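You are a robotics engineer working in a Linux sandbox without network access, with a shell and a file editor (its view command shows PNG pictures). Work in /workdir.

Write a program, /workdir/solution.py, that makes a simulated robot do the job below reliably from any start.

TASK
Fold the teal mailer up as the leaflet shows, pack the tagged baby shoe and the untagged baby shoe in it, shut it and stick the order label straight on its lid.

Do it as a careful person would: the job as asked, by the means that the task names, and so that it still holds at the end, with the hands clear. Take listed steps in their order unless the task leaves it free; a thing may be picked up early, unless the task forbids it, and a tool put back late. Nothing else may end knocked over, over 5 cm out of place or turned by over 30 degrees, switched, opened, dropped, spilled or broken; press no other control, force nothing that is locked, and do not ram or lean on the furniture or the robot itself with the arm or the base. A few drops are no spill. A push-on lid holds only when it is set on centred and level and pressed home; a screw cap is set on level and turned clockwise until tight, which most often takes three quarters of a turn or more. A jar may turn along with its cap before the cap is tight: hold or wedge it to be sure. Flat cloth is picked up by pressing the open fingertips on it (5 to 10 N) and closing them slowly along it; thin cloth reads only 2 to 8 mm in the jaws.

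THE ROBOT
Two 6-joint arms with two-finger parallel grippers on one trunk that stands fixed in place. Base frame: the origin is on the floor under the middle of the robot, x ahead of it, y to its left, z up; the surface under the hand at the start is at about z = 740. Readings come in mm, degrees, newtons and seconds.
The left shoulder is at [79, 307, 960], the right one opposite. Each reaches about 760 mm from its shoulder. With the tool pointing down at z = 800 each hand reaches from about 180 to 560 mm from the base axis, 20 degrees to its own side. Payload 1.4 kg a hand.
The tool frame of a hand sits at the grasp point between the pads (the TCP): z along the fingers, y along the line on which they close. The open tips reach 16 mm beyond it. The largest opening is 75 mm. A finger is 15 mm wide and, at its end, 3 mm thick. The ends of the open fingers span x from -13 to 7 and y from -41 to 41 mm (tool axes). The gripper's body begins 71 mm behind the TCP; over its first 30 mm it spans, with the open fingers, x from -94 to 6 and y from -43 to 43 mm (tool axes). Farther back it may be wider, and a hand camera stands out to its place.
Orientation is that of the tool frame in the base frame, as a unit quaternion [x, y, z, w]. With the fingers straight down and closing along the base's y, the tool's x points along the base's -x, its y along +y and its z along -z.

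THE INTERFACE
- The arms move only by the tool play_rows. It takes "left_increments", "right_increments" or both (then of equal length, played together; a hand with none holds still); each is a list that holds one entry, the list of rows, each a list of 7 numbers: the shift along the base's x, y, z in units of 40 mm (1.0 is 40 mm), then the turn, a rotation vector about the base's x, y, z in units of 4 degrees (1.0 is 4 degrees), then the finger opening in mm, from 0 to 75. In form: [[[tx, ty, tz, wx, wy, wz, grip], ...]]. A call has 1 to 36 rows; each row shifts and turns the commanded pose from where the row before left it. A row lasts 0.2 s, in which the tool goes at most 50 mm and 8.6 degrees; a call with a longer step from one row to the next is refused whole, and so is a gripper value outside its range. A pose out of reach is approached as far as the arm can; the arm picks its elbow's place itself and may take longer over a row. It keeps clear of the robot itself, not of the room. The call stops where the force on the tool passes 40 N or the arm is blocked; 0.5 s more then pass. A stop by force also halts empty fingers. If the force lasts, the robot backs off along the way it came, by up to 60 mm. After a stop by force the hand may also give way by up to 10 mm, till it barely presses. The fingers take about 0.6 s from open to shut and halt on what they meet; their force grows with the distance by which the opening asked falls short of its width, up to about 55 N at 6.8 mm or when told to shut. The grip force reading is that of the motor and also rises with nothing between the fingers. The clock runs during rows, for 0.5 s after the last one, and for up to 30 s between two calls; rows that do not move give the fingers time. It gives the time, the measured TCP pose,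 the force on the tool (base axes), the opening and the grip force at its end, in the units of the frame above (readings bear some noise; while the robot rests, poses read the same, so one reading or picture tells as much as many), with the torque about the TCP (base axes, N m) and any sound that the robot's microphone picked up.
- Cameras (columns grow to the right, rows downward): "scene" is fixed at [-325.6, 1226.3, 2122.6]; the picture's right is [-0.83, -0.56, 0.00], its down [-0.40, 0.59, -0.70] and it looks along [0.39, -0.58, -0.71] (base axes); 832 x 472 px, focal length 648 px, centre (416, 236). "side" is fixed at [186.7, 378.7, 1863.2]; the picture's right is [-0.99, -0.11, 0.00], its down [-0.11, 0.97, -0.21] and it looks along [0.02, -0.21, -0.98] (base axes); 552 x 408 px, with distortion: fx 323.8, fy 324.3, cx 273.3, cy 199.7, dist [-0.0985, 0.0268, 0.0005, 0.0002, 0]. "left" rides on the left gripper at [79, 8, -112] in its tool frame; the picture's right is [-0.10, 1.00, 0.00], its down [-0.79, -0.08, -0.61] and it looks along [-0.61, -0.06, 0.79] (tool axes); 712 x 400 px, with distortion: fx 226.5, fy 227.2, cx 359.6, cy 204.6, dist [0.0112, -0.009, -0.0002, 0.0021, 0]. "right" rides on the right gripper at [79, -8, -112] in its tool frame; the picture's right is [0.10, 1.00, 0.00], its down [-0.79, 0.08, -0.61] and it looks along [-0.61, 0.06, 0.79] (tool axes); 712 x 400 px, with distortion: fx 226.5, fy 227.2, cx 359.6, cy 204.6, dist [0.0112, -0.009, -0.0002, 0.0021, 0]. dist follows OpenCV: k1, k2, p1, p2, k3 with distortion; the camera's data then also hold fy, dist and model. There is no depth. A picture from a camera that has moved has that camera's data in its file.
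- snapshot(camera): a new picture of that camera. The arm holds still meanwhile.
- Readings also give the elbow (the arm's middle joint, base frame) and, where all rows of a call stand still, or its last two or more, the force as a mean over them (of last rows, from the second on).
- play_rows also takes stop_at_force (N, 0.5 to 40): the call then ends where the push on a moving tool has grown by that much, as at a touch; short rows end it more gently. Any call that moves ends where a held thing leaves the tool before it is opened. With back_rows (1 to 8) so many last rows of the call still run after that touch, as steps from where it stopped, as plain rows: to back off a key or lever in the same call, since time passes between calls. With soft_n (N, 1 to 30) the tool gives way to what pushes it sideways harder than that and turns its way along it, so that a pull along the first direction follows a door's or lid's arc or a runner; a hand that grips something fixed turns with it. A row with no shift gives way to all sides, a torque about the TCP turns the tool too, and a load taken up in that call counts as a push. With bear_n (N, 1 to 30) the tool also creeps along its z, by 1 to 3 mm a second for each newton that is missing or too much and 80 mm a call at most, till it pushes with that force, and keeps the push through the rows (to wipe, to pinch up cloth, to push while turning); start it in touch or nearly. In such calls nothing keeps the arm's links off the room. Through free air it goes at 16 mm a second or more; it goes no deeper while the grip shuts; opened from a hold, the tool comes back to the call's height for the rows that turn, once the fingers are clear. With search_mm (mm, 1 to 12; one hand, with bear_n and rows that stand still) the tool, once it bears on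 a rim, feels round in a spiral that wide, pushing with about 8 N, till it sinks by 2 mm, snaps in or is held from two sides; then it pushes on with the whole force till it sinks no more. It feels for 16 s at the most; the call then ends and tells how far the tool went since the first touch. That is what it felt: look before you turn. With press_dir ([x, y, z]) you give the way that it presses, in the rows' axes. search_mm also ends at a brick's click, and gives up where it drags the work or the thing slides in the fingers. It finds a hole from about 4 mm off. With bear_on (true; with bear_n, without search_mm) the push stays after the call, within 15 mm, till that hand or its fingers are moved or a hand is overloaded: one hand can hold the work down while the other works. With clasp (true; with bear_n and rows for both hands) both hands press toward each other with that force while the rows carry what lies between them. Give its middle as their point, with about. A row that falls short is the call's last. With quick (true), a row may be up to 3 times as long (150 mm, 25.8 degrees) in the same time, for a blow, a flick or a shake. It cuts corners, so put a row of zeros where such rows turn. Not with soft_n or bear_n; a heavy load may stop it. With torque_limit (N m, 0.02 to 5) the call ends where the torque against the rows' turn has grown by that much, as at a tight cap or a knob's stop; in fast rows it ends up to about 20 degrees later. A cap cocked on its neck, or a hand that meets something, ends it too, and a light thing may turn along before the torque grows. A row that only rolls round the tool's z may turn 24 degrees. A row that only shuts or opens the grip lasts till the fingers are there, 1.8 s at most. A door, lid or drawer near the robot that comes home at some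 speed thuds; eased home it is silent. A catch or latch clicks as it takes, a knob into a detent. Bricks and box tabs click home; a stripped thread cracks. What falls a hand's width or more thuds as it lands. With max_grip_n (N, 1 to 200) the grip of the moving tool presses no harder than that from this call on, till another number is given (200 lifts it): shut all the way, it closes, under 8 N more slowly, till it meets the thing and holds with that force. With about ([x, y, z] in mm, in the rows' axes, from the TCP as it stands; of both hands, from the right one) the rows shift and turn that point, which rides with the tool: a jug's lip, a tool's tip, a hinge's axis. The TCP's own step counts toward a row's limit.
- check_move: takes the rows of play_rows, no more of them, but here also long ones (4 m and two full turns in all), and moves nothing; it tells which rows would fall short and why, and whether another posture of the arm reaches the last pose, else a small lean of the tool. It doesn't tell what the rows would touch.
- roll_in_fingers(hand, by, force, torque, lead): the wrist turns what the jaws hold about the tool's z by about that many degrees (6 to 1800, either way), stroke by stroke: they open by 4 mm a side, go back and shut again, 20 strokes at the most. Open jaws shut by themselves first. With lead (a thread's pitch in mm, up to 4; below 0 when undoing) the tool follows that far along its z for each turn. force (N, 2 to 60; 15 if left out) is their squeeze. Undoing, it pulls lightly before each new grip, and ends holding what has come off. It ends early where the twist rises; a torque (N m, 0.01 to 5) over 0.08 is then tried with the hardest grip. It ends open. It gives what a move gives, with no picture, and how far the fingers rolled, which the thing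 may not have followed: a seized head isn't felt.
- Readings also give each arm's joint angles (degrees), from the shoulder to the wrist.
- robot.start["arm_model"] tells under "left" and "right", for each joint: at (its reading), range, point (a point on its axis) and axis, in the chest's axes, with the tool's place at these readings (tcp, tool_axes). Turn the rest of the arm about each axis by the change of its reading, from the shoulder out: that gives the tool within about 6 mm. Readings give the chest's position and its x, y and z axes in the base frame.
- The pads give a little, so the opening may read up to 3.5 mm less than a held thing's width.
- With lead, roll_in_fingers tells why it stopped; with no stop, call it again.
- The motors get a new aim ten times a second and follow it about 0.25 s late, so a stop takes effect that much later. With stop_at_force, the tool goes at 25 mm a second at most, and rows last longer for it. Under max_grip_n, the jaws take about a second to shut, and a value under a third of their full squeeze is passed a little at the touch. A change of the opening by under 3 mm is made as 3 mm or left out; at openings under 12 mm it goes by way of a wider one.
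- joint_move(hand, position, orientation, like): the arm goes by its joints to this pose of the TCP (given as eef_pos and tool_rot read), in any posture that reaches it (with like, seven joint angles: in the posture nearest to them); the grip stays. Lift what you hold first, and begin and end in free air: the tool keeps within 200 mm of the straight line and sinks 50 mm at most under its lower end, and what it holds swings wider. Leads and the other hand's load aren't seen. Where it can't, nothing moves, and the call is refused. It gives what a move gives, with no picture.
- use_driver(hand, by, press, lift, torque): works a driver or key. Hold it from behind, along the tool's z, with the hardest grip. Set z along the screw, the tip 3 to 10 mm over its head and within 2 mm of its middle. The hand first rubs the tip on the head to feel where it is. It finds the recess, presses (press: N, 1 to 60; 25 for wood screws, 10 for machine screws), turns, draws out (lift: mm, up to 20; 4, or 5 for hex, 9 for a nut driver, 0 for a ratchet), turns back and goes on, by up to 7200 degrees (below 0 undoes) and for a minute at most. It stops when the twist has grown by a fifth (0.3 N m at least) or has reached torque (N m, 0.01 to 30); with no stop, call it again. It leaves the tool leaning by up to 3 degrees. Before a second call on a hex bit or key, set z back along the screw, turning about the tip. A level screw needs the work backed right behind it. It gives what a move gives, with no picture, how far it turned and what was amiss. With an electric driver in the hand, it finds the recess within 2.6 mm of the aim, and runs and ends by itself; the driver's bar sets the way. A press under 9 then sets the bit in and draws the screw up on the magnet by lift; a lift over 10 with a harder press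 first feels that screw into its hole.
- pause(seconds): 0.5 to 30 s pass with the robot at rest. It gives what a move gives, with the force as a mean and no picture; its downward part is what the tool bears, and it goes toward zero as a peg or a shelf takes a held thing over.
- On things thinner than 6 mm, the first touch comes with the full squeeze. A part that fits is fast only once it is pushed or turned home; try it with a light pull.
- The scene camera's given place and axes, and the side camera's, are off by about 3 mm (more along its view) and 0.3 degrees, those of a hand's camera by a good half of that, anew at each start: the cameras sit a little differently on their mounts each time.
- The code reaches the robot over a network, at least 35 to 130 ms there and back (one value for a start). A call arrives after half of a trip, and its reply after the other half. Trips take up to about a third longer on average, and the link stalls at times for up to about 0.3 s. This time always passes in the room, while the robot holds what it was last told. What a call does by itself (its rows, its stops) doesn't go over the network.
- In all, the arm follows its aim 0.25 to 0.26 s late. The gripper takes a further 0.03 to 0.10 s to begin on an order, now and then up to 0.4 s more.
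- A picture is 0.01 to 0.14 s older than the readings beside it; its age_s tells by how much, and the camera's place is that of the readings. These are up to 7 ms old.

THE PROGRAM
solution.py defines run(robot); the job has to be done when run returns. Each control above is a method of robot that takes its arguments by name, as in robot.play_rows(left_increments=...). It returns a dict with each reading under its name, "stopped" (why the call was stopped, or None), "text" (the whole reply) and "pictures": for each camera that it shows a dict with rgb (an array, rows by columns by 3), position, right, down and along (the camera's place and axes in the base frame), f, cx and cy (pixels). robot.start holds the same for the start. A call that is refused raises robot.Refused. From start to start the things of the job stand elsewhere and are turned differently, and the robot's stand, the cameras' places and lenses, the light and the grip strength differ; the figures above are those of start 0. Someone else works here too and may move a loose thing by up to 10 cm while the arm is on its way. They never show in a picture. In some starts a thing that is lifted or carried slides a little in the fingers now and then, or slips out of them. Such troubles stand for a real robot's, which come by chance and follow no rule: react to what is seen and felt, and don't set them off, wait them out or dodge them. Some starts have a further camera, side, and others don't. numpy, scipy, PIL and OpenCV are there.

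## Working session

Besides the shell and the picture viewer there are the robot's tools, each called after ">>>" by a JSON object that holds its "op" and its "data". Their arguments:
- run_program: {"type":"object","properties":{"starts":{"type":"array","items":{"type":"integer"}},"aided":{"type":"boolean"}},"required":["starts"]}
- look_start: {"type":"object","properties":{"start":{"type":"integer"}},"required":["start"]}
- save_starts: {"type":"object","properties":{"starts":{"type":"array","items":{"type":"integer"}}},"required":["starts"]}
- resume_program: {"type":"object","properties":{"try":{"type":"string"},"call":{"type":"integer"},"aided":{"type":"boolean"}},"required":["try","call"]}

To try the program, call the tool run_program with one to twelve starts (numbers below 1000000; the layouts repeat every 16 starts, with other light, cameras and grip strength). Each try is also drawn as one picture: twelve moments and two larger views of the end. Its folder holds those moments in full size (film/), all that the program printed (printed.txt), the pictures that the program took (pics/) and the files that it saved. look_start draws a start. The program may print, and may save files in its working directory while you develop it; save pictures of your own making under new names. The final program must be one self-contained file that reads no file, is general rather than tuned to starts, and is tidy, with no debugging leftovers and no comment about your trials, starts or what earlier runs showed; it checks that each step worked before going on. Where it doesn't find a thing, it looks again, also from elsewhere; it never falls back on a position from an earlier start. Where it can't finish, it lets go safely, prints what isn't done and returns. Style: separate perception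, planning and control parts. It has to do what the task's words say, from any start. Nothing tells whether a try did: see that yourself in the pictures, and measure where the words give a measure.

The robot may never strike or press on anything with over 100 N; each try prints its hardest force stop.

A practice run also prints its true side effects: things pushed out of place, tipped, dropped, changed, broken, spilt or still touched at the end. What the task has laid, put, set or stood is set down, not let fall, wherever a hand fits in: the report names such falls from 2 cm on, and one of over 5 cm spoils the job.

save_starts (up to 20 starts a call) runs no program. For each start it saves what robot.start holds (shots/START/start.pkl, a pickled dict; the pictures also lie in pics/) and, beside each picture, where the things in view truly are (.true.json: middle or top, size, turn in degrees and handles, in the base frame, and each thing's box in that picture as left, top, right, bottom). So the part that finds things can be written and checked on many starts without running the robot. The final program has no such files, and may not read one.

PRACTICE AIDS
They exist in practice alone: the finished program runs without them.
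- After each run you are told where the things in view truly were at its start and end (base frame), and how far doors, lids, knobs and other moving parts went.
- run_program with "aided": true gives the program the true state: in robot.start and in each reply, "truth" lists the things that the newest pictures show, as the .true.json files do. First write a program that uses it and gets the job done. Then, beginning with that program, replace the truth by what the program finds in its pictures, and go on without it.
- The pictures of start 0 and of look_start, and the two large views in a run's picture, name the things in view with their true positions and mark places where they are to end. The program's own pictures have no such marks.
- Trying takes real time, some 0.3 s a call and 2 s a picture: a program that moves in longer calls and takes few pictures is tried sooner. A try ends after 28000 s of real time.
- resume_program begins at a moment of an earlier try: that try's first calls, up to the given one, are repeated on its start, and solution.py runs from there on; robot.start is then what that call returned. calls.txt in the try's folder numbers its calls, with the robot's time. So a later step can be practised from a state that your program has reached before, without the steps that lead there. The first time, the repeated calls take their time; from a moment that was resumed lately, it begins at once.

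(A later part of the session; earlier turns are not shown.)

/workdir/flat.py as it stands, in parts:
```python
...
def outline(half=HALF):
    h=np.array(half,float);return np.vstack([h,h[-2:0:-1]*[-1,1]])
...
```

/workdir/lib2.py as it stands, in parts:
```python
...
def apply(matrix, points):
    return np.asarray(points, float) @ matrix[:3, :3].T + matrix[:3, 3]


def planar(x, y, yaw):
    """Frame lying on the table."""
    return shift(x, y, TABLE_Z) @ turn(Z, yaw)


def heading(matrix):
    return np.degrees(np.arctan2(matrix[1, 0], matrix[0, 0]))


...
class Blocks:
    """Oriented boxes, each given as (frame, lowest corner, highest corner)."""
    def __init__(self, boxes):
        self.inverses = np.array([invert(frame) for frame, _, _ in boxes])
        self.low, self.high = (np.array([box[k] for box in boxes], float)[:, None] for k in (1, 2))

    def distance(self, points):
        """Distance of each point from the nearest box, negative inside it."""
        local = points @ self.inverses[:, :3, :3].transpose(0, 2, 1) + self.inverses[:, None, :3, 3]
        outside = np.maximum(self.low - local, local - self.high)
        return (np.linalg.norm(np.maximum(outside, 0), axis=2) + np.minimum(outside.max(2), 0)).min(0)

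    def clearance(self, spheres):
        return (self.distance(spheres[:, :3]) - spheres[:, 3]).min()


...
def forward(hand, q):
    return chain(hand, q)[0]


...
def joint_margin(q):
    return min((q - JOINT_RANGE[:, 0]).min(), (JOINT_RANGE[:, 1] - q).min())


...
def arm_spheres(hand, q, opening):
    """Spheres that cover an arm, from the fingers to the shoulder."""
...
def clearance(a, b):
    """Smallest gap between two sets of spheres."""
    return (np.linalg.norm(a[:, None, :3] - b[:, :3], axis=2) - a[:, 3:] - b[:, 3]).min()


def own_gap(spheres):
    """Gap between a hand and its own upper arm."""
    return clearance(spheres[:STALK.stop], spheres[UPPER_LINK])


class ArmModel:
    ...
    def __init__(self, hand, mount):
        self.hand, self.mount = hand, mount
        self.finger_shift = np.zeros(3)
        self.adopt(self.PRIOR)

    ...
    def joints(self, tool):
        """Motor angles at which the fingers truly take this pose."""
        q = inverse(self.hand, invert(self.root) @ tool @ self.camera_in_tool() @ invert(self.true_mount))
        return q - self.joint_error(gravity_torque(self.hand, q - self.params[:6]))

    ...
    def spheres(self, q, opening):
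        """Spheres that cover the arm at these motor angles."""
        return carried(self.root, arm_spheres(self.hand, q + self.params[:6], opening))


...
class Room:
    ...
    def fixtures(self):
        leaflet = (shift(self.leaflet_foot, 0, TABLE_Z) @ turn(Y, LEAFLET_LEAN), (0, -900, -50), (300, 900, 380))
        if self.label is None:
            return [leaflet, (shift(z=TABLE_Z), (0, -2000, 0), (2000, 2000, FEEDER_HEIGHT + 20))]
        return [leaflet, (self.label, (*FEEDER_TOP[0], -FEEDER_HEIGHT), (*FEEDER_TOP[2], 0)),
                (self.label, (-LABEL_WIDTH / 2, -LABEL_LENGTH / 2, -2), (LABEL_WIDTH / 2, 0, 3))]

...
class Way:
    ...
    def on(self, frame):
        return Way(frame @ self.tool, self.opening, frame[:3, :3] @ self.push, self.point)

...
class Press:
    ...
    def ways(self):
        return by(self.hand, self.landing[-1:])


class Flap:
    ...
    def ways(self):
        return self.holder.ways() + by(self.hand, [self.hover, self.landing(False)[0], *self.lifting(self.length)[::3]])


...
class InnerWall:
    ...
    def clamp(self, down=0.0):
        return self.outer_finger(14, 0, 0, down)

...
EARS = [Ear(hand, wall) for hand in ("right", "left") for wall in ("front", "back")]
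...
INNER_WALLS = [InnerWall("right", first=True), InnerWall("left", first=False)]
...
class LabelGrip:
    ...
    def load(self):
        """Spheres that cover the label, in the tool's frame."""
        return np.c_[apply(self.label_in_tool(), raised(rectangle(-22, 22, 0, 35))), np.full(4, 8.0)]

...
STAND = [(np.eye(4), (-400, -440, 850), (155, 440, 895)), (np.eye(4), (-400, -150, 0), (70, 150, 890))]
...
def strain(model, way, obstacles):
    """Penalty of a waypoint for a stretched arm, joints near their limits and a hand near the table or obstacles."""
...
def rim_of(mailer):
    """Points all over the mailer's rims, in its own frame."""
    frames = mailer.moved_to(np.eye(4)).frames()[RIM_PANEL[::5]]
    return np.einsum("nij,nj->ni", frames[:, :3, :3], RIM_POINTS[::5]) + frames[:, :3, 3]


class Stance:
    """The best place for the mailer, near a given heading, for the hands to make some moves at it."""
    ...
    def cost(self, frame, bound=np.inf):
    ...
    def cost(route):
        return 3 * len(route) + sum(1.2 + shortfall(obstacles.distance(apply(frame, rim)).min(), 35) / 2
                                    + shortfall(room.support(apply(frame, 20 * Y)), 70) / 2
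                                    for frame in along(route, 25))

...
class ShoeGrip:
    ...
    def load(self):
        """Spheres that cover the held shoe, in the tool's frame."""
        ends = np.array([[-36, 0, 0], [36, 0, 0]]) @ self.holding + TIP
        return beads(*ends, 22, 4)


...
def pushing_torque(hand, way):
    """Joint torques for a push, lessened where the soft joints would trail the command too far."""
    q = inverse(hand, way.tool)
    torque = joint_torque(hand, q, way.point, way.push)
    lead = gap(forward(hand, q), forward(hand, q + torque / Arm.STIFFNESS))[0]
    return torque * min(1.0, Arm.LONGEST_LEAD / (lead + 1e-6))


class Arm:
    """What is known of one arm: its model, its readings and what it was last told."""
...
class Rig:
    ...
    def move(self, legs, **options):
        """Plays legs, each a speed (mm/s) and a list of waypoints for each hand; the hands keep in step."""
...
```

```bash
cd /workdir; for s in 42 44; do echo "== $s"; grep -v "^  look.*err([-0-9]\{1,2\},[-0-9]\{1,2\},-\?[01]) tilt [0-9.]* *\[" runs/087_start$s/log.txt | cut -c1-250 | tail -n 75; done
```

```text
== 42
  pinch the front wall 1.2
>> Trouble trying to fold the right back ear: the mailer will not go where the hands can work on it.
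  look 380 l (315,79,-83) mv 2/0 err(1,1,0) tilt 0 F=72/73 [n258 ov0.97]  0.3s
  pinch the front wall 1.2
  look 388 l (317,76,-84) mv 1/0 err(3,1,-0) tilt 0 F=71/73 [n260 ov0.97]  0.4s
  pinch the front wall 1.2
  look 397 l (316,76,-83) mv 1/0 err(1,2,0) tilt 0 F=72/73 [n257 ov0.98]  0.3s
  pinch the front wall 1.2
  look 405 l (315,76,-83) mv 1/0 err(1,2,0) tilt 0 F=71/73 [n260 ov0.97]  0.4s
  pinch the front wall 1.2
  look 413 l (315,76,-84) mv 1/0 err(2,1,-0) tilt 0 F=71/73 [n259 ov0.97]  0.3s
  pinch the front wall 1.2
  look 422 l (317,79,-83) mv 1/0 err(2,2,0) tilt 0 F=72/73 [n258 ov0.97]  0.4s
  pinch the front wall 1.2
  look 430 l (316,77,-83) mv 1/0 err(2,2,0) tilt 0 F=71/73 [n258 ov0.97]  0.3s
  pinch the front wall 1.2
  look 438 l (317,77,-83) mv 2/0 err(1,4,0) tilt 0 F=71/73 [n255 ov0.97]  0.3s
  pinch the front wall 1.2
>> Trouble trying to fold the right back ear: the mailer will not go where the hands can work on it.
  look 449 l (315,78,-83) mv 0/0 err(1,2,0) tilt 0 F=72/73 [n254 ov0.97]  0.3s
  pinch the front wall 1.2
  look 458 l (317,80,-83) mv 1/0 err(2,2,0) tilt 0 F=71/73 [n260 ov0.97]  0.5s
  pinch the front wall 1.2
  look 466 l (318,81,-83) mv 1/0 err(1,3,0) tilt 0 F=71/73 [n264 ov0.97]  0.3s
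  pinch the front wall 1.2
  pinch the ear 0.9
  look 485 r (317,78,-83) mv 2/0 err(1,1,1) tilt 0 Rbe=79/79 [n333 ov0.98]  0.4s
STEP 15 call 485 t=854 cpu=57 fold the left front ear
  look 489 l (317,78,-83) mv 0/0 err(1,1,1) tilt 0 F=72/72 [n296 ov0.97]  0.3s
  pinch the front wall 0.9
  pinch the ear 0.9
  look 508 l (373,236,-85) mv 2/0 err(-0,-1,1) tilt 0 Lfe=81/80 [n370 ov0.91]  0.6s
STEP 16 call 508 t=906 cpu=61 fold the left back ear
  pinch the ear 1.2
  look 517 l (376,236,-85) mv 3/0 err(-1,1,0) tilt 0 Lbe=80/80 [n367 ov0.97]  0.6s
   probe after 518 box moved(1,-1,-0) tilt 0 B=59 label(405,37,-32) z[74. 76.] tilt0 l:d[ 2. -0.  1.] r:d[ 1. -3. -3.]
STEP 17 call 518 t=928 cpu=62 raise the right outer wall
  look 522 l (376,234,-86) mv 2/1 err(1,1,-0) tilt 0 F=72/73 [n301 ov0.94]  0.7s
  pinch the front wall 1.2
  look 532 rl (336,183,-90) mv 1/0 err(-1,0,1) tilt 0 Ro=-0/0 Ri=1/0 [n646 ov0.97]  1.1s
  look 540 r (338,182,-90) mv 3/0 err(-1,2,0) tilt 0 Ro=1/0 Ri=7/11 [n319 ov0.97]  0.6s
  pinch the inner wall 0.9
  look 546 r (330,187,-92) mv 10/1 err(-6,-6,-1) tilt 0 F=67/58 Ro=54/58 [n146 ov0.91]  0.7s
STEP 18 call 546 t=986 cpu=67 raise the left outer wall
  look 550 lr (335,184,-90) mv 7/2 err(-2,-0,1) tilt 0 Lo=1/0 Li=-1/0 [n582 ov0.97]  1.8s
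  look 558 l (336,184,-90) mv 1/0 err(-2,0,1) tilt 0 Lo=1/0 Li=4/-0 [n338 ov0.96]  0.5s
  pinch the inner wall 0.9
  look 564 l (334,183,-90) mv 2/0 err(-1,-1,1) tilt 0 Lo=58/61 Lt=3/-4 [n243 ov0.91]  0.7s
   probe after 565 box moved(1,1,-1) tilt 0 B=46 F=56 label(346,111,-27) z[74. 76.] tilt0 l:d[ 1.  2. -2.] r:d[ 1. -4. -4.]
STEP 19 call 565 t=1027 cpu=70 lock the right side
  look 568 r (333,183,-90) mv 2/0 err(-2,-2,1) tilt 0 F=56/56 Lt=3/-4 [n385 ov0.95]  0.5s
  pinch the front wall 1.2
  look 573 l (335,187,-89) mv 4/1 err(-1,1,0) tilt 0 B=46 Lt=3/-4 [n463 ov0.81]  0.7s
  look 580 r (338,189,-90) mv 3/0 err(-3,3,-0) tilt 0 Lbe=88/93 Lt=3/-4 Ro=52 [n379 ov0.96]  0.9s
  ! 588 None ["right hand out of reach, approached as far as the arm can: row 7 (row 7: the arm would meet the robot's body; short by 14.0 mm and 2.0 degrees)"] [1.5, -0.8, 6.6] [0.9, 0.6, 14.3] lock_side:2577
>> Trouble trying to lock the right side: a move was cut short (out of reach).
  look 597 r (320,134,-86) mv 58/3 err(-1,-2,0) tilt 0 F=85/86 Lfe=87/82 Lbe=88/80 Lo=56/41 Lt=3/-3 Ro=51/90 Rt=41/83 Ri=48/96 [n251 ov0.98]  0.7s
>> Trouble trying to lock the right side: the mailer was not where it had been.
  look 602 l (321,133,-87) mv 1/1 err(0,-1,-0) tilt 0 F=86/86 Lbe=87/80 Lo=56/41 Lt=3/-3 Ro=51/90 Rt=41/83 Ri=48/96 [n247 ov0.95]  0.6s
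  pinch the front wall 1.2
  look 608 l (336,179,-90) mv 4/0 err(-0,-1,0) tilt 0 Lbe=86/81 Lo=56/42 Lt=3/-3 Ro=50/90 Rt=41/83 Ri=48/96 [n293 ov0.95]  0.3s
  look 611 r (335,181,-90) mv 3/0 err(-3,-2,1) tilt 0 F=88/87 Lt=3/-3 Ro=56/90 Rt=41/83 Ri=47/96 [n305 ov0.89]  0.6s
  pinch the front wall 1.2
  look 616 l (336,197,-91) mv 16/2 err(-19,1,-1) tilt 0 B=93 Lo=52/42 Lt=3/-3 Ro=59/90 Rt=44/83 Ri=50/96 [n234 ov0.78]  0.6s
  look 623 r (338,187,-90) mv 10/1 err(-0,1,0) tilt 0 Lbe=88/93 Lo=50/45 Lt=3/-3 Ro=55 Rt=44/83 [n350 ov0.95]  0.7s
  ! 631 None ["right hand out of reach, approached as far as the arm can: row 6 (row 6: the arm would meet the robot's body; short by 6.0 mm and 1.0 degrees)"] [0.1, 0.4, 0.2] [-1.3, -0.5, 12.2] lock_side:2577
>> Trouble trying to lock the right side: a move was cut short (out of reach).
  ! 632 None ["right hand out of reach, approached as far as the arm can: row 1 (row 1: the arm can't take that pose from this posture; short by 0.0 mm and 8.0 degrees)"] [-0.2, 0.5, 0.3] [0.6, 0.1, 0.5] let_go:2641/let_go:2290
>> The right hand could not withdraw: a move was cut short (out of reach).
  ! 634 None ["right hand out of reach, approached as far as the arm can: row 1 (row 1: the arm would meet the robot's body; short by 29.0 mm and 0.0 degrees)"] [0.0, 0.2, 1.5] [0.7, 0.9, 10.0] let_go:2641/let_go:2292/rest:2251/travel:2241/rest:2251/
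>> The left hand could not withdraw: a move was cut short (out of reach).
   probe after 635 box moved(0,5,-0) tilt 0 F=84 label(351,103,-27) z[74. 76.] tilt0 l:d[-2. -1. -2.] r:d[0. 0. 0.]
GAVE UP
TRUE tagged b(-390,123,-90)z21 untagged(-390,-79,-91)z21 order la(351,103,-27)z75 Lt=-3 Li=-1 Lo=47 Lfe=82 Rt=85 Ro=90 Ri=94 Rfe=90 Lbe=90 Rbe=90 F=84 B=84 Lw=88 lid=-60 Rw=92 T=88
END call 636 t=1187 cpu=79
== 44
STEP 0 call 0 t=0 cpu=0 find the mailer
STEP 1 call 0 t=0 cpu=0 calibrate the arms
  calib views 12 misfit 0.56 (451,335,-120) true (453,329,-120) [array([ 0.8,  1.9, -3.2]), array([-1.7, -0.9, -0.9])]
STEP 2 call 34 t=55 cpu=3 survey the table
  find_label guess (508,-204,-90) -> ('(506,-201,-91)', array([-3.2, -1.8,  0.7]), np.float64(-0.9)) score 0.57 true (504,-201,-91)
  room: front 288.0 leaflet 770.0 label (506,-201,-91) shoes (512,592,156) (640,424,84) | true (646,428,93) (514,595,-30) (504,-201,-91) (545,-202,-91)
STEP 3 call 47 t=74 cpu=4 choose a place for the blank
  stances (360,15,0)=0 left None
STEP 4 call 47 t=74 cpu=5 lay the blank ready
  ! 52 stopped in row 3 (left hand): the held thing left the tool; the commanded pose is now the measured one [] [-2.1, -0.2, 1.0] [-0.6, 0.0, 0.2] take_stance:2422/clear_shoes:2430/pick_shoe:2607
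  ! 66 stopped in row 3 (left hand): the held thing left the tool; the commanded pose is now the measured one [] [-0.3, -0.6, -0.7] [0.4, 0.2, 0.1] take_stance:2422/clear_shoes:2430/pick_shoe:2607
  ! 108 stopped in row 26 (left hand): the force on the tool passed its limit at 40 N (the readings are from after the stop); the commanded pose is now the measured one [] [-0.6, -0.1, 0.3] [0.7, -0.5, 0.6] take_stance:2423/slide:2440
>> Trouble trying to lay the blank ready: a move was cut short (stopped in row 26 (left hand): the force on the tool passed its limit at 40 N (the readings are from after the stop); the commanded pose is now the measured one).
  ! 127 stopped in row 36 (left hand): the arm was blocked (hand on something outside); the commanded pose is now the measured one [] [0.0, 0.9, 1.1] [-0.8, 0.3, -0.1] take_stance:2423/slide:2440
>> Trouble trying to lay the blank ready: a move was cut short (stopped in row 36 (left hand): the arm was blocked (hand on something outside); the commanded pose is now the measured one).
STEP 5 call 149 t=298 cpu=22 calibrate the arms again
  calib views 14 misfit 1.13 (356,27,-4) true (357,23,-5) [array([ 1.1,  1.9, -3.2]), array([-1.8, -0.8, -0.7])]
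STEP 6 call 189 t=361 cpu=25 fold the front wall
  look 192 rl (358,27,-4) mv 2/0 err(2,-0,0) tilt 0 F=1/0 [n77 ov0.99]  0.6s
  look 200 r (357,24,-3) mv 3/0 err(1,-3,-0) tilt 0 F=16/10 [n28 ov0.98]  0.5s
  look 203 r (356,28,-4) mv 4/1 err(-0,0,-1) tilt 0 F=72/72 [n60 ov0.98]  0.5s
STEP 7 call 203 t=394 cpu=27 fold the first lid wing
  look 207 lr (357,28,-4) mv 1/0 err(1,2,-1) tilt 0 Rw=1/0 [n107 ov0.97]  0.6s
  look 215 l (358,29,-4) mv 0/0 err(2,1,-1) tilt 0 Rw=14/12 [n57 ov0.93]  0.3s
  look 218 l (357,27,-4) mv 2/0 err(0,-0,-1) tilt 0 Rw=96/95 [n112 ov0.89]  0.5s
STEP 8 call 218 t=431 cpu=29 fold the second lid wing
  look 220 l (359,25,-3) mv 4/1 err(3,-3,-0) tilt 0 Lw=-0/0 [n103 ov0.99]  0.4s
  look 225 l (360,24,-4) mv 1/0 err(4,-4,0) tilt 0 Lw=14/17 [n99 ov0.99]  0.4s
  look 228 l (357,26,-4) mv 4/1 err(1,-1,-0) tilt 0 Lw=68/67 [n133 ov0.93]  0.6s
>> Trouble trying to fold the second lid wing: it has sprung back.
  look 235 lr (356,27,-4) mv 1/0 err(-1,-1,-0) tilt 0 Lw=67/67 [n167 ov0.99]  0.8s
  look 240 l (357,27,-4) mv 2/0 err(1,-0,-0) tilt 0 Lw=69/68 [n137 ov0.93]  0.6s
>> Trouble trying to fold the second lid wing: it has sprung back.
  look 247 lr (355,28,-5) mv 3/0 err(-2,1,-0) tilt 0 Lw=67/68 [n133 ov0.98]  0.8s
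  look 252 l (358,28,-4) mv 3/1 err(1,-0,-0) tilt 0 Lw=70/69 [n141 ov0.92]  0.6s
>> Trouble trying to fold the second lid wing: it has sprung back.
GAVE UP
TRUE tagged b(-28,592,75)z21 untagged(109,577,-25)z21 order la(165,-217,-86)z75 Ri=0 F=72 Rt=-0 Rfe=0 Lfe=-2 Ro=0 Rbe=0 Lo=-0 Lt=-0 Li=-0 Rw=95 B=-0 lid=0 Lbe=0 Lw=69 T=0
END call 257 t=540 cpu=35
```

```bash
cd /workdir && for s in 32 33 34 35 36 37 40 41 45 46; do echo "== $s"; grep -E "^  !|>>|stances|midV|slip" runs/087_start$s/log.txt | grep -v "heard" | cut -c1-330; done; grep -E "^  !|stances" runs/087_start42/log.txt | cut -c1-300 | head
```

```text
== 32
  stances (360,30,0)=1 left None
  stances (360,30,0)=1 (460,55,-88)=0 (475,-155,-97)=11 (420,100,-90)=0 (410,85,-90)=1 left None
  stances (360,30,0)=1 (460,55,-88)=0 (475,-155,-97)=11 (420,100,-90)=0 (410,85,-90)=1 (390,0,-90)=0 left ('right', -8, 1)
   probe midV 389 box moved(1,-3,-0) tilt 0 lid=52 T=120 B=91 F=91 Lw=90 Rw=93 label(204,-131,-9) z[74. 76.] tilt0 l:d[-3.  0. -5.] r:d[ 3. -3. -5.]
  slip (2,-1,-0) true [ 1.4 -1.7 -0.4] -0.0 tilt 41 w 0.3
  ! 428 None ['right hand out of reach, approached as far as the arm can: row 3 (row 3: the arm would meet the other arm; short by 17.0 mm and 3.0 degrees)'] [-1.5, 1.3, 13.7] [0.8, 1.4, 0.4] smooth_label:2757/rest:2251/travel:2244
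>> Trouble trying to press the label and the lid down: a move was cut short (out of reach).
  ! 430 None ['right hand out of reach, approached as far as the arm can: row 3 (row 3: the arm would meet the other arm; short by 26.0 mm and 4.0 degrees)'] [-0.7, 1.3, 14.2] [0.2, 1.2, -0.4] let_go:2641/let_go:2292/rest:2251/travel:2228/rest:2251/travel:2244
>> The right hand could not withdraw: a move was cut short (out of reach).
== 33
  stances (370,20,-7)=7 left None
  ! 74 None ["right hand out of reach, approached as far as the arm can: row 27 (row 27: the arm would meet the robot's body; short by 10.0 mm and 0.0 degrees)"] [-4.2, 5.5, 10.7] [4.2, 0.8, 10.2] take_stance:2423/slide:2440
>> Trouble trying to lay the blank ready: a move was cut short (out of reach).
  stances (370,20,-7)=7 (365,0,-93)=9 left None
  stances (370,20,-7)=7 (365,0,-93)=9 (420,15,-68)=15 left ('left', -8, -1)
   probe midV 419 box moved(5,-0,1) tilt 0 lid=55 T=117 B=91 F=90 Lw=90 Rw=94 label(293,9,6) z[74. 76.] tilt0 l:d[-4. -6. -8.] r:d[ 7. -2. -5.]
  slip (-3,1,1) true [-2.7  0.3  1.3] 1.3 tilt 40 w 0.0
== 34
  stances (380,0,2)=0 left None
  ! 155 stopped in row 7 (left hand): the force on the tool passed its limit at 40 N (the readings are from after the stop); the commanded pose is now the measured one [] [0.1, 0.1, 0.1] [0.4, -0.2, 0.2] fold_flap:2487/raise_edge:2474
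>> Trouble trying to fold the second lid wing: a move was cut short (stopped in row 7 (left hand): the force on the tool passed its limit at 40 N (the readings are from after the stop); the commanded pose is now the measured one).
  stances (380,0,2)=0 (360,0,-90)=15 left None
  stances (380,0,2)=0 (360,0,-90)=15 (395,0,-90)=0 left ('left', 0, 1)
   probe midV 409 box moved(-2,-3,-1) tilt 0 lid=49 T=121 B=91 F=91 Lw=90 Rw=94 label(310,88,-7) z[74. 76.] tilt0 l:d[-3. -1. -4.] r:d[ 7.  1. -5.]
  slip (-1,1,-1) true [-1.3  1.   0.5] -0.3 tilt 41 w 0.2
== 35
  stances (380,0,0)=0 left None
>> Trouble trying to fold the second lid wing: it has sprung back.
  stances (380,0,0)=0 (370,15,-83)=8 left None
  stances (380,0,0)=0 (370,15,-83)=8 (440,-10,-68)=13 left ('left', 0, -1)
   probe midV 394 box moved(2,1,0) tilt 0 lid=54 T=114 B=91 F=90 Lw=90 Rw=94 label(428,-59,14) z[74. 76.] tilt0 l:d[-5. -5. -6.] r:d[ 5. -2. -4.]
  slip (-1,0,0) true [-2.   0.3  0.9] 0.1 tilt 41 w 0.4
== 36
  stances (365,0,0)=0 left None
  stances (365,0,0)=0 (370,0,-90)=2 left None
>> Trouble trying to lock the right side: the tabs did not click into their slots.
>> Trouble trying to lock the left side: the mailer was not where it had been.
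  stances (365,0,0)=0 (370,0,-90)=2 (385,0,-78)=4 left ('left', 32, -1)
   probe midV 394 box moved(0,-1,0) tilt 0 lid=53 T=120 B=91 F=90 Lw=90 Rw=94 label(383,-179,16) z[74. 76.] tilt0 l:d[-5. -4. -6.] r:d[ 5. -1. -4.]
  slip (2,0,-1) true [1.6 0.8 1.7] 0.5 tilt 39 w 0.3
== 37
  stances (360,175,-180)=1 right None
  stances (360,175,-180)=1 (375,0,-92)=4 right None
  stances (360,175,-180)=1 (375,0,-92)=4 (395,0,-90)=0 right ('left', 0, 1)
   probe midV 372 box moved(0,-3,0) tilt 0 lid=52 T=121 B=91 F=90 Lw=94 Rw=90 label(219,157,10) z[74. 76.] tilt0 l:d[-3. -3. -6.] r:d[ 7.  0. -5.]
  slip (2,-1,-1) true [ 1.6 -0.7  0.6] -1.0 tilt 40 w 0.1
== 40
  stances (405,-10,0)=0 left None
  stances (405,-10,0)=0 (405,-30,-90)=9 (405,45,-90)=0 (405,20,-90)=0 left None
  stances (405,-10,0)=0 (405,-30,-90)=9 (405,45,-90)=0 (405,20,-90)=0 (410,0,-88)=0 left ('left', 0, 1)
   probe midV 378 box moved(3,-1,-0) tilt 0 lid=50 T=120 B=91 F=90 Lw=89 Rw=93 label(364,72,0) z[74. 76.] tilt0 l:d[-3. -1. -3.] r:d[ 7.  3. -6.]
  slip (1,-3,-0) true [-0.4 -1.9 -1.2] -0.1 tilt 41 w 0.4
== 41
  stances (380,0,0)=0 left None
  stances (380,0,0)=0 (380,65,-85)=1 (380,-25,-71)=31 (380,75,-90)=0 (390,70,-90)=0 left None
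  stances (380,0,0)=0 (380,65,-85)=1 (380,-25,-71)=31 (380,75,-90)=0 (390,70,-90)=0 (410,15,-68)=12 left ('left', 32, -1)
   probe midV 399 box moved(-1,-0,1) tilt 0 lid=52 T=121 B=91 F=90 Lw=90 Rw=93 label(217,-227,17) z[74. 76.] tilt0 l:d[-2. -5. -4.] r:d[ 5.  2. -4.]
  slip (4,-3,-1) true [ 0.8 -2.4 -0.4] -0.6 tilt 41 w 0.2
>> Trouble trying to press the label and the lid down: the mailer does not look as it should.
>> Trouble trying to press the label and the lid down: the mailer does not look as it should.
>> Trouble trying to press the label and the lid down: the mailer does not look as it should.
== 45
  stances (340,55,-5)=10 left None
  stances (340,55,-5)=10 (380,140,-81)=2 (305,45,-90)=50 (380,185,-90)=0 (340,155,-90)=7 left None
  ! 261 None ["left hand out of reach, approached as far as the arm can: row 1 (row 1: the arm would meet the robot's body; short by 7.0 mm and 0.0 degrees)"] [0.3, 0.5, 0.6] [0.8, 0.0, 0.1] fold_ear:2515/take_stance:2423/carry:2453
>> Trouble trying to fold the right back ear: a move was cut short (out of reach).
  ! 270 None ["left hand out of reach, approached as far as the arm can: row 3 (row 3: the arm would meet the robot's body; short by 3.0 mm and 0.0 degrees)"] [-0.4, 0.5, 1.2] [1.4, 0.4, 0.9] fold_ear:2515/take_stance:2423/carry:2451
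>> Trouble trying to fold the right back ear: a move was cut short (out of reach).
  ! 277 None ["left hand out of reach, approached as far as the arm can: row 13 (row 13: the arm would meet the robot's body; short by 10.0 mm and 2.0 degrees)"] [0.3, -0.7, -0.1] [-0.3, -1.1, 1.1] fold_ear:2515/take_stance:2423/carry:2450/approach:2270/travel:2244
>> Trouble trying to fold the right back ear: a move was cut short (out of reach).
== 46
  stances (380,20,-180)=0 right None
>> Trouble trying to fold the first lid wing: the mailer does not look as it should.
>> Trouble trying to fold the first lid wing: the mailer does not look as it should.
>> Trouble trying to fold the first lid wing: the mailer does not look as it should.
  stances (360,90,2)=37 left None
  ! 65 stopped in row 8 (left hand): the held thing left the tool; the commanded pose is now the measured one [] [1.8, 0.1, -0.2] [0.7, 0.5, -0.6] take_stance:2422/clear_shoes:2431/put_shoe:2620/travel:2244
  stances (360,90,2)=37 (375,185,-75)=7 (320,80,-83)=148 (380,235,-85)=1 (340,180,-90)=6 left None
  ! 588 None ["right hand out of reach, approached as far as the arm can: row 7 (row 7: the arm would meet the robot's body; short by 14.0 mm and 2.0 degrees)"] [1.5, -0.8, 6.6] [0.9, 0.6, 14.3] lock_side:2577
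  ! 631 None ["right hand out of reach, approached as far as the arm can: row 6 (row 6: the arm would meet the robot's body; short by 6.0 mm and 1.0 degrees)"] [0.1, 0.4, 0.2] [-1.3, -0.5, 12.2] lock_side:2577
  ! 632 None ["right hand out of reach, approached as far as the arm can: row 1 (row 1: the arm can't take that pose from this posture; short by 0.0 mm and 8.0 degrees)"] [-0.2, 0.5, 0.3] [0.6, 0.1, 0.5] let_go:2641/let_go:2290
  ! 634 None ["right hand out of reach, approached as far as the arm can: row 1 (row 1: the arm would meet the robot's body; short by 29.0 mm and 0.0 degrees)"] [0.0, 0.2, 1.5] [0.7, 0.9, 10.0] let_go:2641/let_go:2292/rest:2251/travel:2241/rest:2251/travel:2228/rest:2251/travel:2244
```

```bash
cd /workdir && sed -n '/^# Arm kinematics/,$p' src/a_geometry.py | head -5; sed -n '140,320p' src/a_geometry.py
```

```text
# Arm kinematics
# =============================================================================

DOWN = np.diag([-1.0, 1.0, -1.0])
TIP = np.array([0.0, 0.0, 16.0])
# =============================================================================

DOWN = np.diag([-1.0, 1.0, -1.0])
TIP = np.array([0.0, 0.0, 16.0])
JOINT_RANGE = np.array([[-148, 173], [-88, 118], [22, 175], [-88, 88], [2, 178], [-118, 118.0]])
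UPPER_ARM = 264.0
FOREARM = np.array([245.0, 0.0, 60.0])
WRIST = 74.0
WRIST_IN_TOOL = np.array([-44.0, 0.0, -166.3])


def arm_root(hand):
    return np.array([60.0, 300.0 * SIDE[hand], 960.0])


def chain(hand, q):
    """Tool pose, and the places of shoulder, elbow and the two wrist joints."""
    side = SIDE[hand]
    swing = spin(Z * -side * q[0])
    shoulder = arm_root(hand) + swing @ (20.0, 0, 0)
    elbow = shoulder + swing @ spin(Y * q[1]) @ (0, 0, UPPER_ARM)
    wrist = elbow + swing @ spin(Y * (q[1] + q[2] - 90)) @ FOREARM
    pitched = swing @ spin(Y * (q[1] + q[2] + q[3] - 180))
    cross = wrist - pitched @ (0, 0, WRIST)
    rotation = pitched @ spin(X * side * (q[4] - 90)) @ spin(Z * side * q[5]) @ DOWN
    return pose(rotation, cross - rotation @ WRIST_IN_TOOL), np.array([shoulder, elbow, wrist, cross])


def forward(hand, q):
    return chain(hand, q)[0]


def inverse(hand, tool):
    """Joint angles for a tool pose; a pose beyond reach gives a straight elbow."""
    side = SIDE[hand]
    cross = apply(tool, WRIST_IN_TOOL) - arm_root(hand)
    azimuth = np.degrees(np.arctan2(cross[1], cross[0]))
    m = spin(Z * -azimuth) @ tool[:3, :3] @ DOWN
    lean = np.degrees(np.arcsin(np.clip(-m[1, 2], -1, 1)))
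    pitch = np.degrees(np.arctan2(m[0, 2], m[2, 2]))
    roll = np.degrees(np.arctan2(m[1, 0], m[1, 1]))
    out = np.hypot(cross[0], cross[1]) - 20 + WRIST * sind(pitch)
    up = cross[2] + WRIST * cosd(pitch)
    forearm = np.linalg.norm(FOREARM)
    bend = np.arccos(np.clip((out**2 + up**2 - UPPER_ARM**2 - forearm**2) / (2 * UPPER_ARM * forearm), -1, 1))
    shoulder = np.degrees(np.arctan2(out, up)
                          - np.arctan2(forearm * np.sin(bend), UPPER_ARM + forearm * np.cos(bend)))
    elbow = np.degrees(bend + np.arctan2(FOREARM[2], FOREARM[0]))
    return np.array([-side * azimuth, shoulder, elbow, pitch + 180 - shoulder - elbow,
                     90 + side * lean, side * roll])


def joint_torque(hand, q, point, force):
    """Torques (N m) with which the joints make a point of the tool exert a force."""
    tool, (shoulder, elbow, wrist, cross) = chain(hand, q)
    side = SIDE[hand]
    swing = spin(Z * -side * q[0])
    pitched = swing @ spin(Y * (q[1] + q[2] + q[3] - 180))
    axes = np.array([-side * Z, *[swing[:, 1]] * 3, side * pitched[:, 0], -side * tool[:3, 2]])
    levers = apply(tool, point) - np.array([arm_root(hand), shoulder, elbow, wrist, cross, cross])
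    return np.cross(axes, levers) @ force / 1000


def joint_margin(q):
    return min((q - JOINT_RANGE[:, 0]).min(), (JOINT_RANGE[:, 1] - q).min())


def gravity_torque(hand, q):
    """Rough torque (N m) of the arm's own weight on each joint."""
    tool, joints = chain(hand, q)
    swing = spin(Z * -SIDE[hand] * q[0])
    out = joints @ swing[:, 0]
    grip = apply(tool, (-44, 0, -100))
    masses = np.array([1.3, 1.0, 0.5, 1.0])
    places = np.array([out[:2].mean(), out[1:3].mean(), out[3], grip @ swing[:, 0]])
    pitching = [masses[i:] @ (places[i:] - out[i]) for i in range(3)]
    leaning = -SIDE[hand] * (grip - joints[3]) @ swing[:, 1] * cosd(q[1] + q[2] + q[3] - 180)
    return 0.00981 * np.array([0, *pitching, leaning, 0])


def beads(a, b, radius, count):
    """Spheres (x, y, z, radius) along a line."""
    return np.c_[np.linspace(a, b, count), np.broadcast_to(radius, count)]


_FINGER = np.vstack([beads((3, 2, 13), (-3, 11, -60), np.linspace(3, 12, 8), 8),
                     beads((-5, 2, 13), (-74, 11, -60), np.linspace(3, 12, 10), 10),
                     beads((-20, 8, -40), (-35, 8, -40), 9, 2), beads((-20, 11, -60), (-56, 11, -60), 12, 3),
                     [[2, 22, -61, 5]]])
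_PALM = np.vstack([beads((-78, y, -86), (-10, y, -86), 20, 4) for y in (-27, 0, 27)]
                  + [beads((2, -38, -64), (2, 38, -64), 4, 2)])
_MOTOR = beads((-44, 0, -120), (-44, 0, -175), 33, 3)
_STALK = np.vstack([beads((0, 0, -125), (65, 0, -125), 15, 4), [[88, 0, -124, 24]]])

# The parts among an arm's spheres.
_ENDS = np.cumsum([0, len(_FINGER), len(_FINGER), len(_PALM), len(_MOTOR), len(_STALK), 3, 5, 4])
*FINGERS, PALM, MOTOR, STALK, WRIST_JOINTS, LOWER_LINK, UPPER_LINK = map(slice, _ENDS, _ENDS[1:])
HAND, BELOW_ELBOW = slice(WRIST_JOINTS.stop), slice(LOWER_LINK.stop)


def arm_spheres(hand, q, opening):
    """Spheres that cover an arm, from the fingers to the shoulder."""
    tool, (shoulder, elbow, wrist, cross) = chain(hand, q)
    local = np.vstack([(_FINGER + (0, opening / 2, 0, 0)) * (1, sign, 1, 1) for sign in (1, -1)]
                      + [_PALM, _MOTOR, _STALK])
    swing = spin(Z * -SIDE[hand] * q[0])
    ahead = np.cross(swing[:, 1], unit(wrist - cross))
    crook = elbow + swing @ spin(Y * (q[1] + q[2] - 90)) @ (50, 0, FOREARM[2])
    return np.vstack([carried(tool, local),
                      [[*(cross + reach * ahead), 37] for reach in (45, 72)], [[*wrist, 50]],
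                      beads(crook, wrist, 38, 5), beads(elbow, shoulder, 48, 4)])


def carried(frame, spheres):
    return np.c_[apply(frame, spheres[:, :3]), spheres[:, 3]]


def clearance(a, b):
    """Smallest gap between two sets of spheres."""
    return (np.linalg.norm(a[:, None, :3] - b[:, :3], axis=2) - a[:, 3:] - b[:, 3]).min()


def own_gap(spheres):
    """Gap between a hand and its own upper arm."""
    return clearance(spheres[:STALK.stop], spheres[UPPER_LINK])


class ArmModel:
    """Maps motor readings to the true poses of a hand and its camera.

    Its parameters: the joints' offsets, their sag under load, and errors in the camera's mount and the arm's."""

    PLAY = np.array([0.18, 0.06, 0.03, 0.08, 0.08, 0.08])
    PRIOR = np.array([0.0] * 6 + [0.05, 0.05, 0.3, 0.3] + [0.0] * 12)
    SPREAD = np.array([0.3, 1, 1, 4, 4, 4] + [0.03, 0.05, 0.2, 0.2] + [2] * 3 + [0.2] * 3 + [12, 12, 6, 1, 1, 1])

    def __init__(self, hand, mount):
        self.hand, self.mount = hand, mount
        self.finger_shift = np.zeros(3)
        self.adopt(self.PRIOR)

    def adopt(self, params):
        self.params = params
        self.true_mount = pose(spin(params[13:16]) @ self.mount[:3, :3], self.mount[:3, 3] + params[10:13])
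        self.root = shift(*params[16:19]) @ turn(params[19:22], 1, arm_root(self.hand))
        return self

    def joint_error(self, torque, lag=0.0):
        return self.params[:6] + np.r_[0, self.params[6:10], 0] * torque + self.PLAY * np.tanh(lag / 0.2)

    def camera(self, posture):
        q, torque, lag = posture
        return self.root @ forward(self.hand, q + self.joint_error(torque, lag)) @ self.true_mount

    def camera_in_tool(self):
        return shift(*self.finger_shift) @ self.mount

    def tool(self, posture):
        return self.camera(posture) @ invert(self.camera_in_tool())

    def tool_at(self, q):
        return self.tool((q, gravity_torque(self.hand, q), 0.0))

    def joints(self, tool):
        """Motor angles at which the fingers truly take this pose."""
        q = inverse(self.hand, invert(self.root) @ tool @ self.camera_in_tool() @ invert(self.true_mount))
        return q - self.joint_error(gravity_torque(self.hand, q - self.params[:6]))

    def reach(self, tool):
        """The same within the joints' ranges: at a limit the fingertips keep their place and the hand leans."""
        low, high = JOINT_RANGE.T + [[2], [-2]]
        q = self.joints(tool)
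        for _ in range(12):
            if joint_margin(q) > 1.5:
                break
            q = self.joints(place(self.tool_at(np.clip(q, low, high))[:3, :3], TIP, apply(tool, TIP)))
        return np.clip(q, low, high)

    def spheres(self, q, opening):
        """Spheres that cover the arm at these motor angles."""
        return carried(self.root, arm_spheres(self.hand, q + self.params[:6], opening))
```

View /workdir/runs/087_start42/film.png

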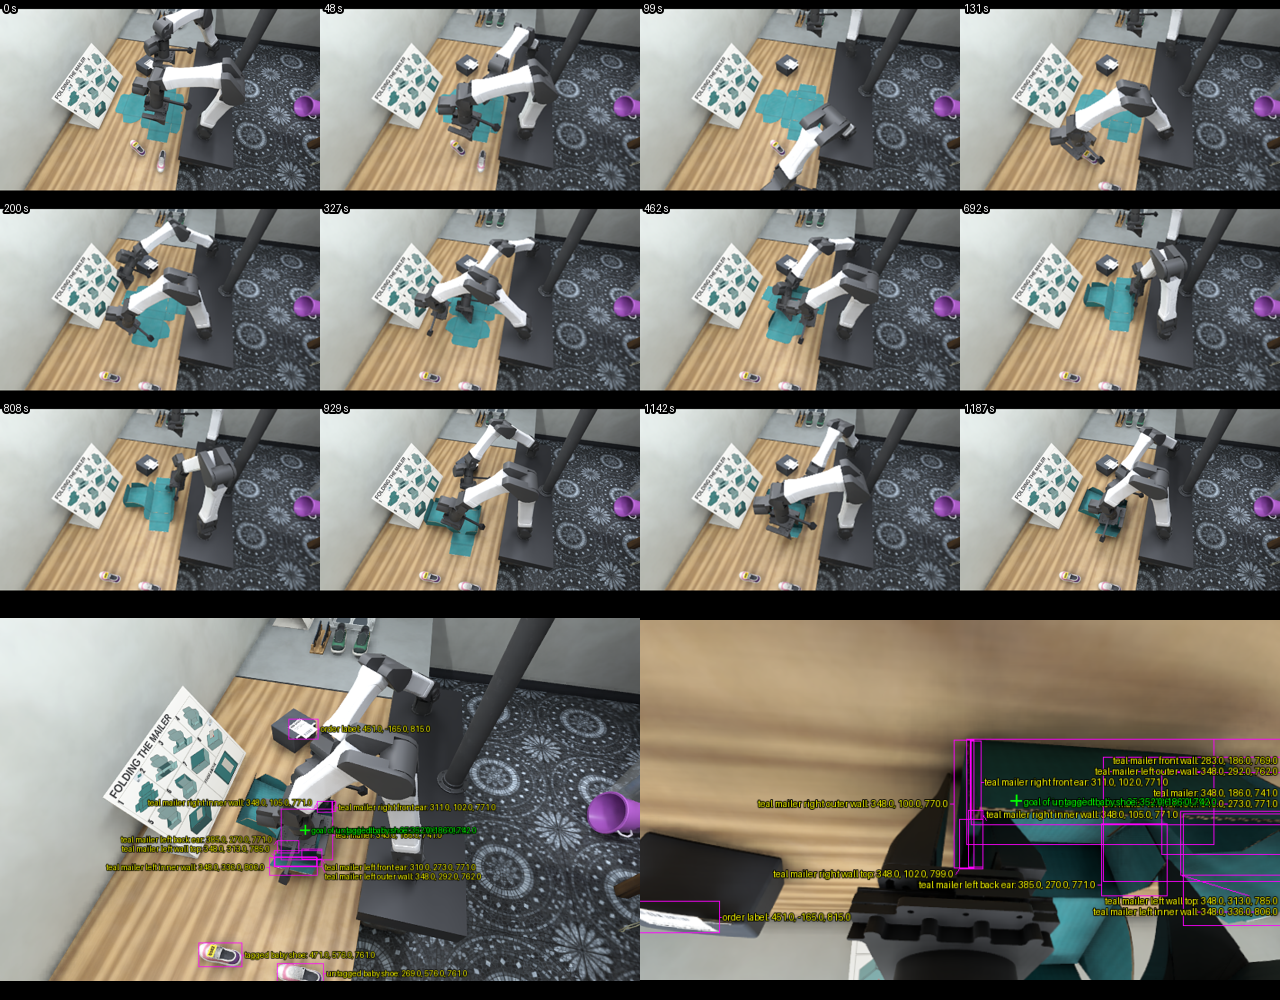

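```bash
cd /workdir && cat > tmp/cb.py <<'E'
import sys,pickle;sys.path.insert(0,'/workdir')
from lib2 import *
np.set_printoptions(suppress=True,precision=0,linewidth=200)
NAMES=['f1','f2','palm','motor','stalk','wrist','lower','upper'];PARTS=[*FINGERS,PALM,MOTOR,STALK,WRIST_JOINTS,LOWER_LINK,UPPER_LINK]
def parts(hand,q,w=0):
    s=arm_spheres(hand,q,w);return ' '.join(f'{n}={Blocks(STAND).clearance(s[p]):.0f}' for n,p in zip(NAMES,PARTS))
if __name__=='__main__':
    d,n=pickle.load(open('/workdir/runs/087_start42/ck_19.pkl','rb'));m=d['rig'].models['right']
    F=planar(338,189,-90)
    for f in (0,6,12,18,26):
        w=INNER_WALLS[0].clamp(f).on(F);q=m.joints(w.tool);qc=q+pushing_torque('right',w)/Arm.STIFFNESS
        print(f,q,qc,forward('right',qc)[:3,3]-forward('right',q)[:3,3],parts('right',qc))
E
python3 tmp/cb.py; grep -n "^588\|^587 \|^586 " runs/087_start42/calls.txt | cut -c1-600; ls runs/087_start42; grep -E "^(586|587|588) " runs/087_start42/trace.txt | cut -c1-300
```

```text
0 [ 59.  53.  72.  43. 101.  60.] [ 60.  53.  72.  41. 100.  60.] [1. 8. 3.] f1=128 f2=128 palm=119 motor=128 stalk=11 wrist=144 lower=156 upper=17
6 [ 59.  53.  72.  43. 101.  60.] [ 60.  55.  73.  42. 101.  60.] [ -6.  -3. -18.] f1=126 f2=125 palm=114 motor=121 stalk=7 wrist=131 lower=143 upper=17
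12 [ 59.  53.  72.  43. 101.  60.] [ 60.  57.  74.  42. 101.  61.] [-12. -16. -39.] f1=126 f2=126 palm=112 motor=114 stalk=3 wrist=119 lower=131 upper=17
18 [ 59.  53.  72.  43. 101.  60.] [ 60.  59.  75.  42. 101.  61.] [-20. -28. -58.] f1=129 f2=128 palm=111 motor=109 stalk=7 wrist=109 lower=121 upper=17
26 [ 59.  53.  72.  43. 101.  60.] [ 60.  61.  76.  42. 101.  61.] [-28. -44. -79.] f1=135 f2=133 palm=112 motor=105 stalk=19 wrist=99 lower=111 upper=17
586:586 1078.3 s play_rows
587:587 1079.3 s play_rows
588:588 1081.8 s play_rows
calls.txt
ck_0.pkl
ck_1.pkl
ck_10.pkl
ck_11.pkl
ck_12.pkl
ck_13.pkl
ck_14.pkl
ck_15.pkl
ck_16.pkl
ck_17.pkl
ck_18.pkl
ck_19.pkl
ck_2.pkl
ck_3.pkl
ck_4.pkl
ck_5.pkl
ck_6.pkl
ck_7.pkl
ck_8.pkl
ck_9.pkl
film
film.png
log.txt
pics
pics.pkl
printed.txt
solution.py
trace.txt
586 t1078 lock_side:2575 L(idle) goal[-81.  -4.  56.] d[-1.3  2.3  1. ] f[-1. -0.  9.] w74.7 | R goal[ 84. -20.  14.] d[-2.4  4.8 -3.1] f[-1.  1. -1.] w5.6
587 t1079 lock_side:2576/grip:2166 L(idle) goal[-81.  -4.  56.] d[-1.3  2.2  1. ] f[-2.  2.  8.] w74.7 | R goal[ 84. -20.  14.] d[-2.5  4.6 -2.9] f[-0.  1. -1.] w6.2
588 t1082 lock_side:2577 L(idle) goal[-81.  -4.  56.] d[-1.1  2.2  1. ] f[1. 1. 7.] w74.7 | R goal[ 82. -19.  -1.] d[0. 0. 0.] f[-1.  1. 14.] w6.5
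```

```bash
cd /workdir && sed -n '/^class Room/,$p' src/b_mailer.py && sed -n '/^class Blocks/,/^# ====/p' src/a_geometry.py && cat > tmp/st.py <<'E'
import sys,pickle;sys.path.insert(0,'/workdir');sys.path.insert(0,'/workdir/tmp')
from lib2 import *
from cb import NAMES,PARTS
np.set_printoptions(suppress=True,precision=0,linewidth=200)
def load(run,ck):
    return pickle.load(open(f'/workdir/runs/{run}/ck_{ck}.pkl','rb'))[0]
def explain(d,move,F):
    models=d['rig'].models;room=d['room'];out=[]
    for hand,way in move.ways():
        m=models[hand];w=way.on(F);q=m.joints(w.tool);s=m.spheres(q,w.opening)
        fx=min((Blocks([b]).clearance(s[p]),n,i) for n,p in zip(NAMES[:-1],PARTS) for i,b in enumerate(room.fixtures()));st=min((Blocks(STAND).clearance(s[p]),n) for n,p in zip(NAMES[:-1],PARTS))
        c=strain(m,w,Blocks(room.fixtures()+STAND))
        if c>1: out.append(f'   {hand[0]} c={c:.0f} q={q} mg={joint_margin(q):.0f} fix={fx[0]:.0f}{fx[1]}{fx[2]} stand={st[0]:.0f}{st[1]} own={own_gap(s):.0f}')
    rim=Blocks(room.fixtures()+STAND).distance(apply(F,rim_of(d['mailer']))).min()
    print(f'({F[0,3]:.0f},{F[1,3]:.0f},{heading(F):.0f}) rim {rim:.0f}',*out,sep='\n')
if __name__=='__main__':
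    d=load('087_start42',12);print(d['room'].leaflet_foot,d['room'].outline[:,0].min())
    for F in planar(320,80,-83),planar(380,180,-85),planar(380,130,-60),planar(380,200,-110): explain(d,EARS[1],F)
E
python3 tmp/st.py
```

```text
class Room:
    """What stands on the table, and where the table ends; until that is seen, anything may stand anywhere."""

    def __init__(self, outline=None, leaflet_foot=640.0, label=None, shoes=()):
        self.outline, self.leaflet_foot, self.label, self.shoes = outline, leaflet_foot, label, list(shoes)

    def support(self, point):
        """How far a point lies inside the table's edge."""
        return cv2.pointPolygonTest(self.outline, (float(point[0]), float(point[1])), True)

    def fixtures(self):
        leaflet = (shift(self.leaflet_foot, 0, TABLE_Z) @ turn(Y, LEAFLET_LEAN), (0, -900, -50), (300, 900, 380))
        if self.label is None:
            return [leaflet, (shift(z=TABLE_Z), (0, -2000, 0), (2000, 2000, FEEDER_HEIGHT + 20))]
        return [leaflet, (self.label, (*FEEDER_TOP[0], -FEEDER_HEIGHT), (*FEEDER_TOP[2], 0)),
                (self.label, (-LABEL_WIDTH / 2, -LABEL_LENGTH / 2, -2), (LABEL_WIDTH / 2, 0, 3))]

    def shoe_boxes(self, without=None):
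        return [shoe_box(frame) for frame in self.shoes if frame is not without]
class Blocks:
    """Oriented boxes, each given as (frame, lowest corner, highest corner)."""

    def __init__(self, boxes):
        self.inverses = np.array([invert(frame) for frame, _, _ in boxes])
        self.low, self.high = (np.array([box[k] for box in boxes], float)[:, None] for k in (1, 2))

    def distance(self, points):
        """Distance of each point from the nearest box, negative inside it."""
        local = points @ self.inverses[:, :3, :3].transpose(0, 2, 1) + self.inverses[:, None, :3, 3]
        outside = np.maximum(self.low - local, local - self.high)
        return (np.linalg.norm(np.maximum(outside, 0), axis=2) + np.minimum(outside.max(2), 0)).min(0)

    def clearance(self, spheres):
        return (self.distance(spheres[:, :3]) - spheres[:, 3]).min()


# =============================================================================
630.0 144.0
(320,80,-83) rim 13
   l c=34 q=[ -8.  28. 135.  21.  63.  -2.] mg=40 fix=255wrist0 stand=7stalk own=81
   r c=43 q=[ 31.  39.  89.  40.  61. -61.] mg=48 fix=4f21 stand=219f1 own=211
   r c=23 q=[ 53.  67.  43.  82. 113. 117.] mg=1 fix=87f11 stand=138stalk own=166
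   r c=23 q=[ 53.  67.  43.  82. 113. 117.] mg=1 fix=87f11 stand=138stalk own=166
(380,180,-85) rim 27
   r c=5 q=[ 37.  63.  44.  56.  62. -51.] mg=22 fix=45stalk1 stand=247lower own=196
   r c=170 q=[ 55.  77.  21.  72. 113.  72.] mg=-1 fix=142palm1 stand=109stalk own=179
   r c=226 q=[ 54.  83.  13.  97. 112. 120.] mg=-9 fix=98f11 stand=144stalk own=128
   r c=226 q=[ 54.  83.  13.  97. 112. 120.] mg=-9 fix=98f11 stand=144stalk own=128
(380,130,-60) rim 0
   l c=108 q=[-15.  22. 145.   9.  64.  15.] mg=30 fix=292f20 stand=-8stalk own=72
   r c=224 q=[ 35.  80.  13.  87.  60. -83.] mg=-9 fix=36stalk1 stand=218lower own=162
   r c=32 q=[ 36.  74.  30.  64.  64. -56.] mg=8 fix=25stalk1 stand=229lower own=188
   r c=224 q=[ 54.  82.  13.  86. 118.  93.] mg=-9 fix=100f21 stand=129stalk own=163
   r c=224 q=[ 54.  82.  13.  86. 118.  93.] mg=-9 fix=100f21 stand=129stalk own=163
(380,200,-110) rim 41
   r c=224 q=[ 58.  81.  13.  87. 112. 102.] mg=-9 fix=139f21 stand=100stalk own=160
   r c=330 q=[ 54.  83.  13. 103. 102. 144.] mg=-26 fix=104palm1 stand=151lower own=104
   r c=330 q=[ 54.  83.  13. 103. 102. 144.] mg=-26 fix=104palm1 stand=151lower own=104
```

```bash
cd /workdir && cat > tmp/st2.py <<'E'
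import sys;sys.path.insert(0,'/workdir/tmp')
from st import *
import lib2
def broad(d,moves,yaws=range(-150,-19,15)):
    S=Stance.__new__(Stance);Stance.search=lambda s:planar(400,0,-90);S.__init__(moves,d['mailer'],-90,d['room'],d['rig'].models)
    for yaw in yaws:
        S.yaw=yaw;best=(np.inf,None)
        for x in range(300,501,20):
            for y in range(-200,301,25):
                c=S.cost(planar(x,y,yaw),best[0])
                if c<best[0]: best=(c,(x,y))
        print(f'{yaw}:{best[0]:.0f}{best[1]}',end=' ')
    print()
if __name__=='__main__':
  for run in '087_start42','087_start45','087_start41','087_start32':
    d=load(run,12);print(run);broad(d,[EARS[1]])
E
OMP_NUM_THREADS=1 python3 tmp/st2.py
```

```text
087_start42
-150:973(420, -150) -135:778(420, -175) -120:372(380, 125) -105:255(320, 100) -90:166(300, 75) -75:290(360, 150) -60:666(400, 75) -45:878(420, 125) -30:1319(420, 100) 
087_start45
-150:829(400, -200) -135:701(360, 125) -120:302(400, 100) -105:192(340, 75) -90:84(320, 50) -75:268(360, 125) -60:633(400, 50) -45:817(500, -200) -30:1014(460, 50) 
087_start41
-150:1082(420, -25) -135:446(360, 25) -120:283(360, 50) -105:174(400, -50) -90:49(340, 50) -75:11(380, 0) -60:282(400, -25) -45:589(440, -50) -30:905(420, 0) 
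087_start32
-150:887(480, -125) -135:659(360, 75) -120:311(360, 75) -105:223(340, 75) -90:43(460, -150) -75:70(380, 25) -60:254(420, -25) -45:492(440, -25) -30:564(460, -75) 
```

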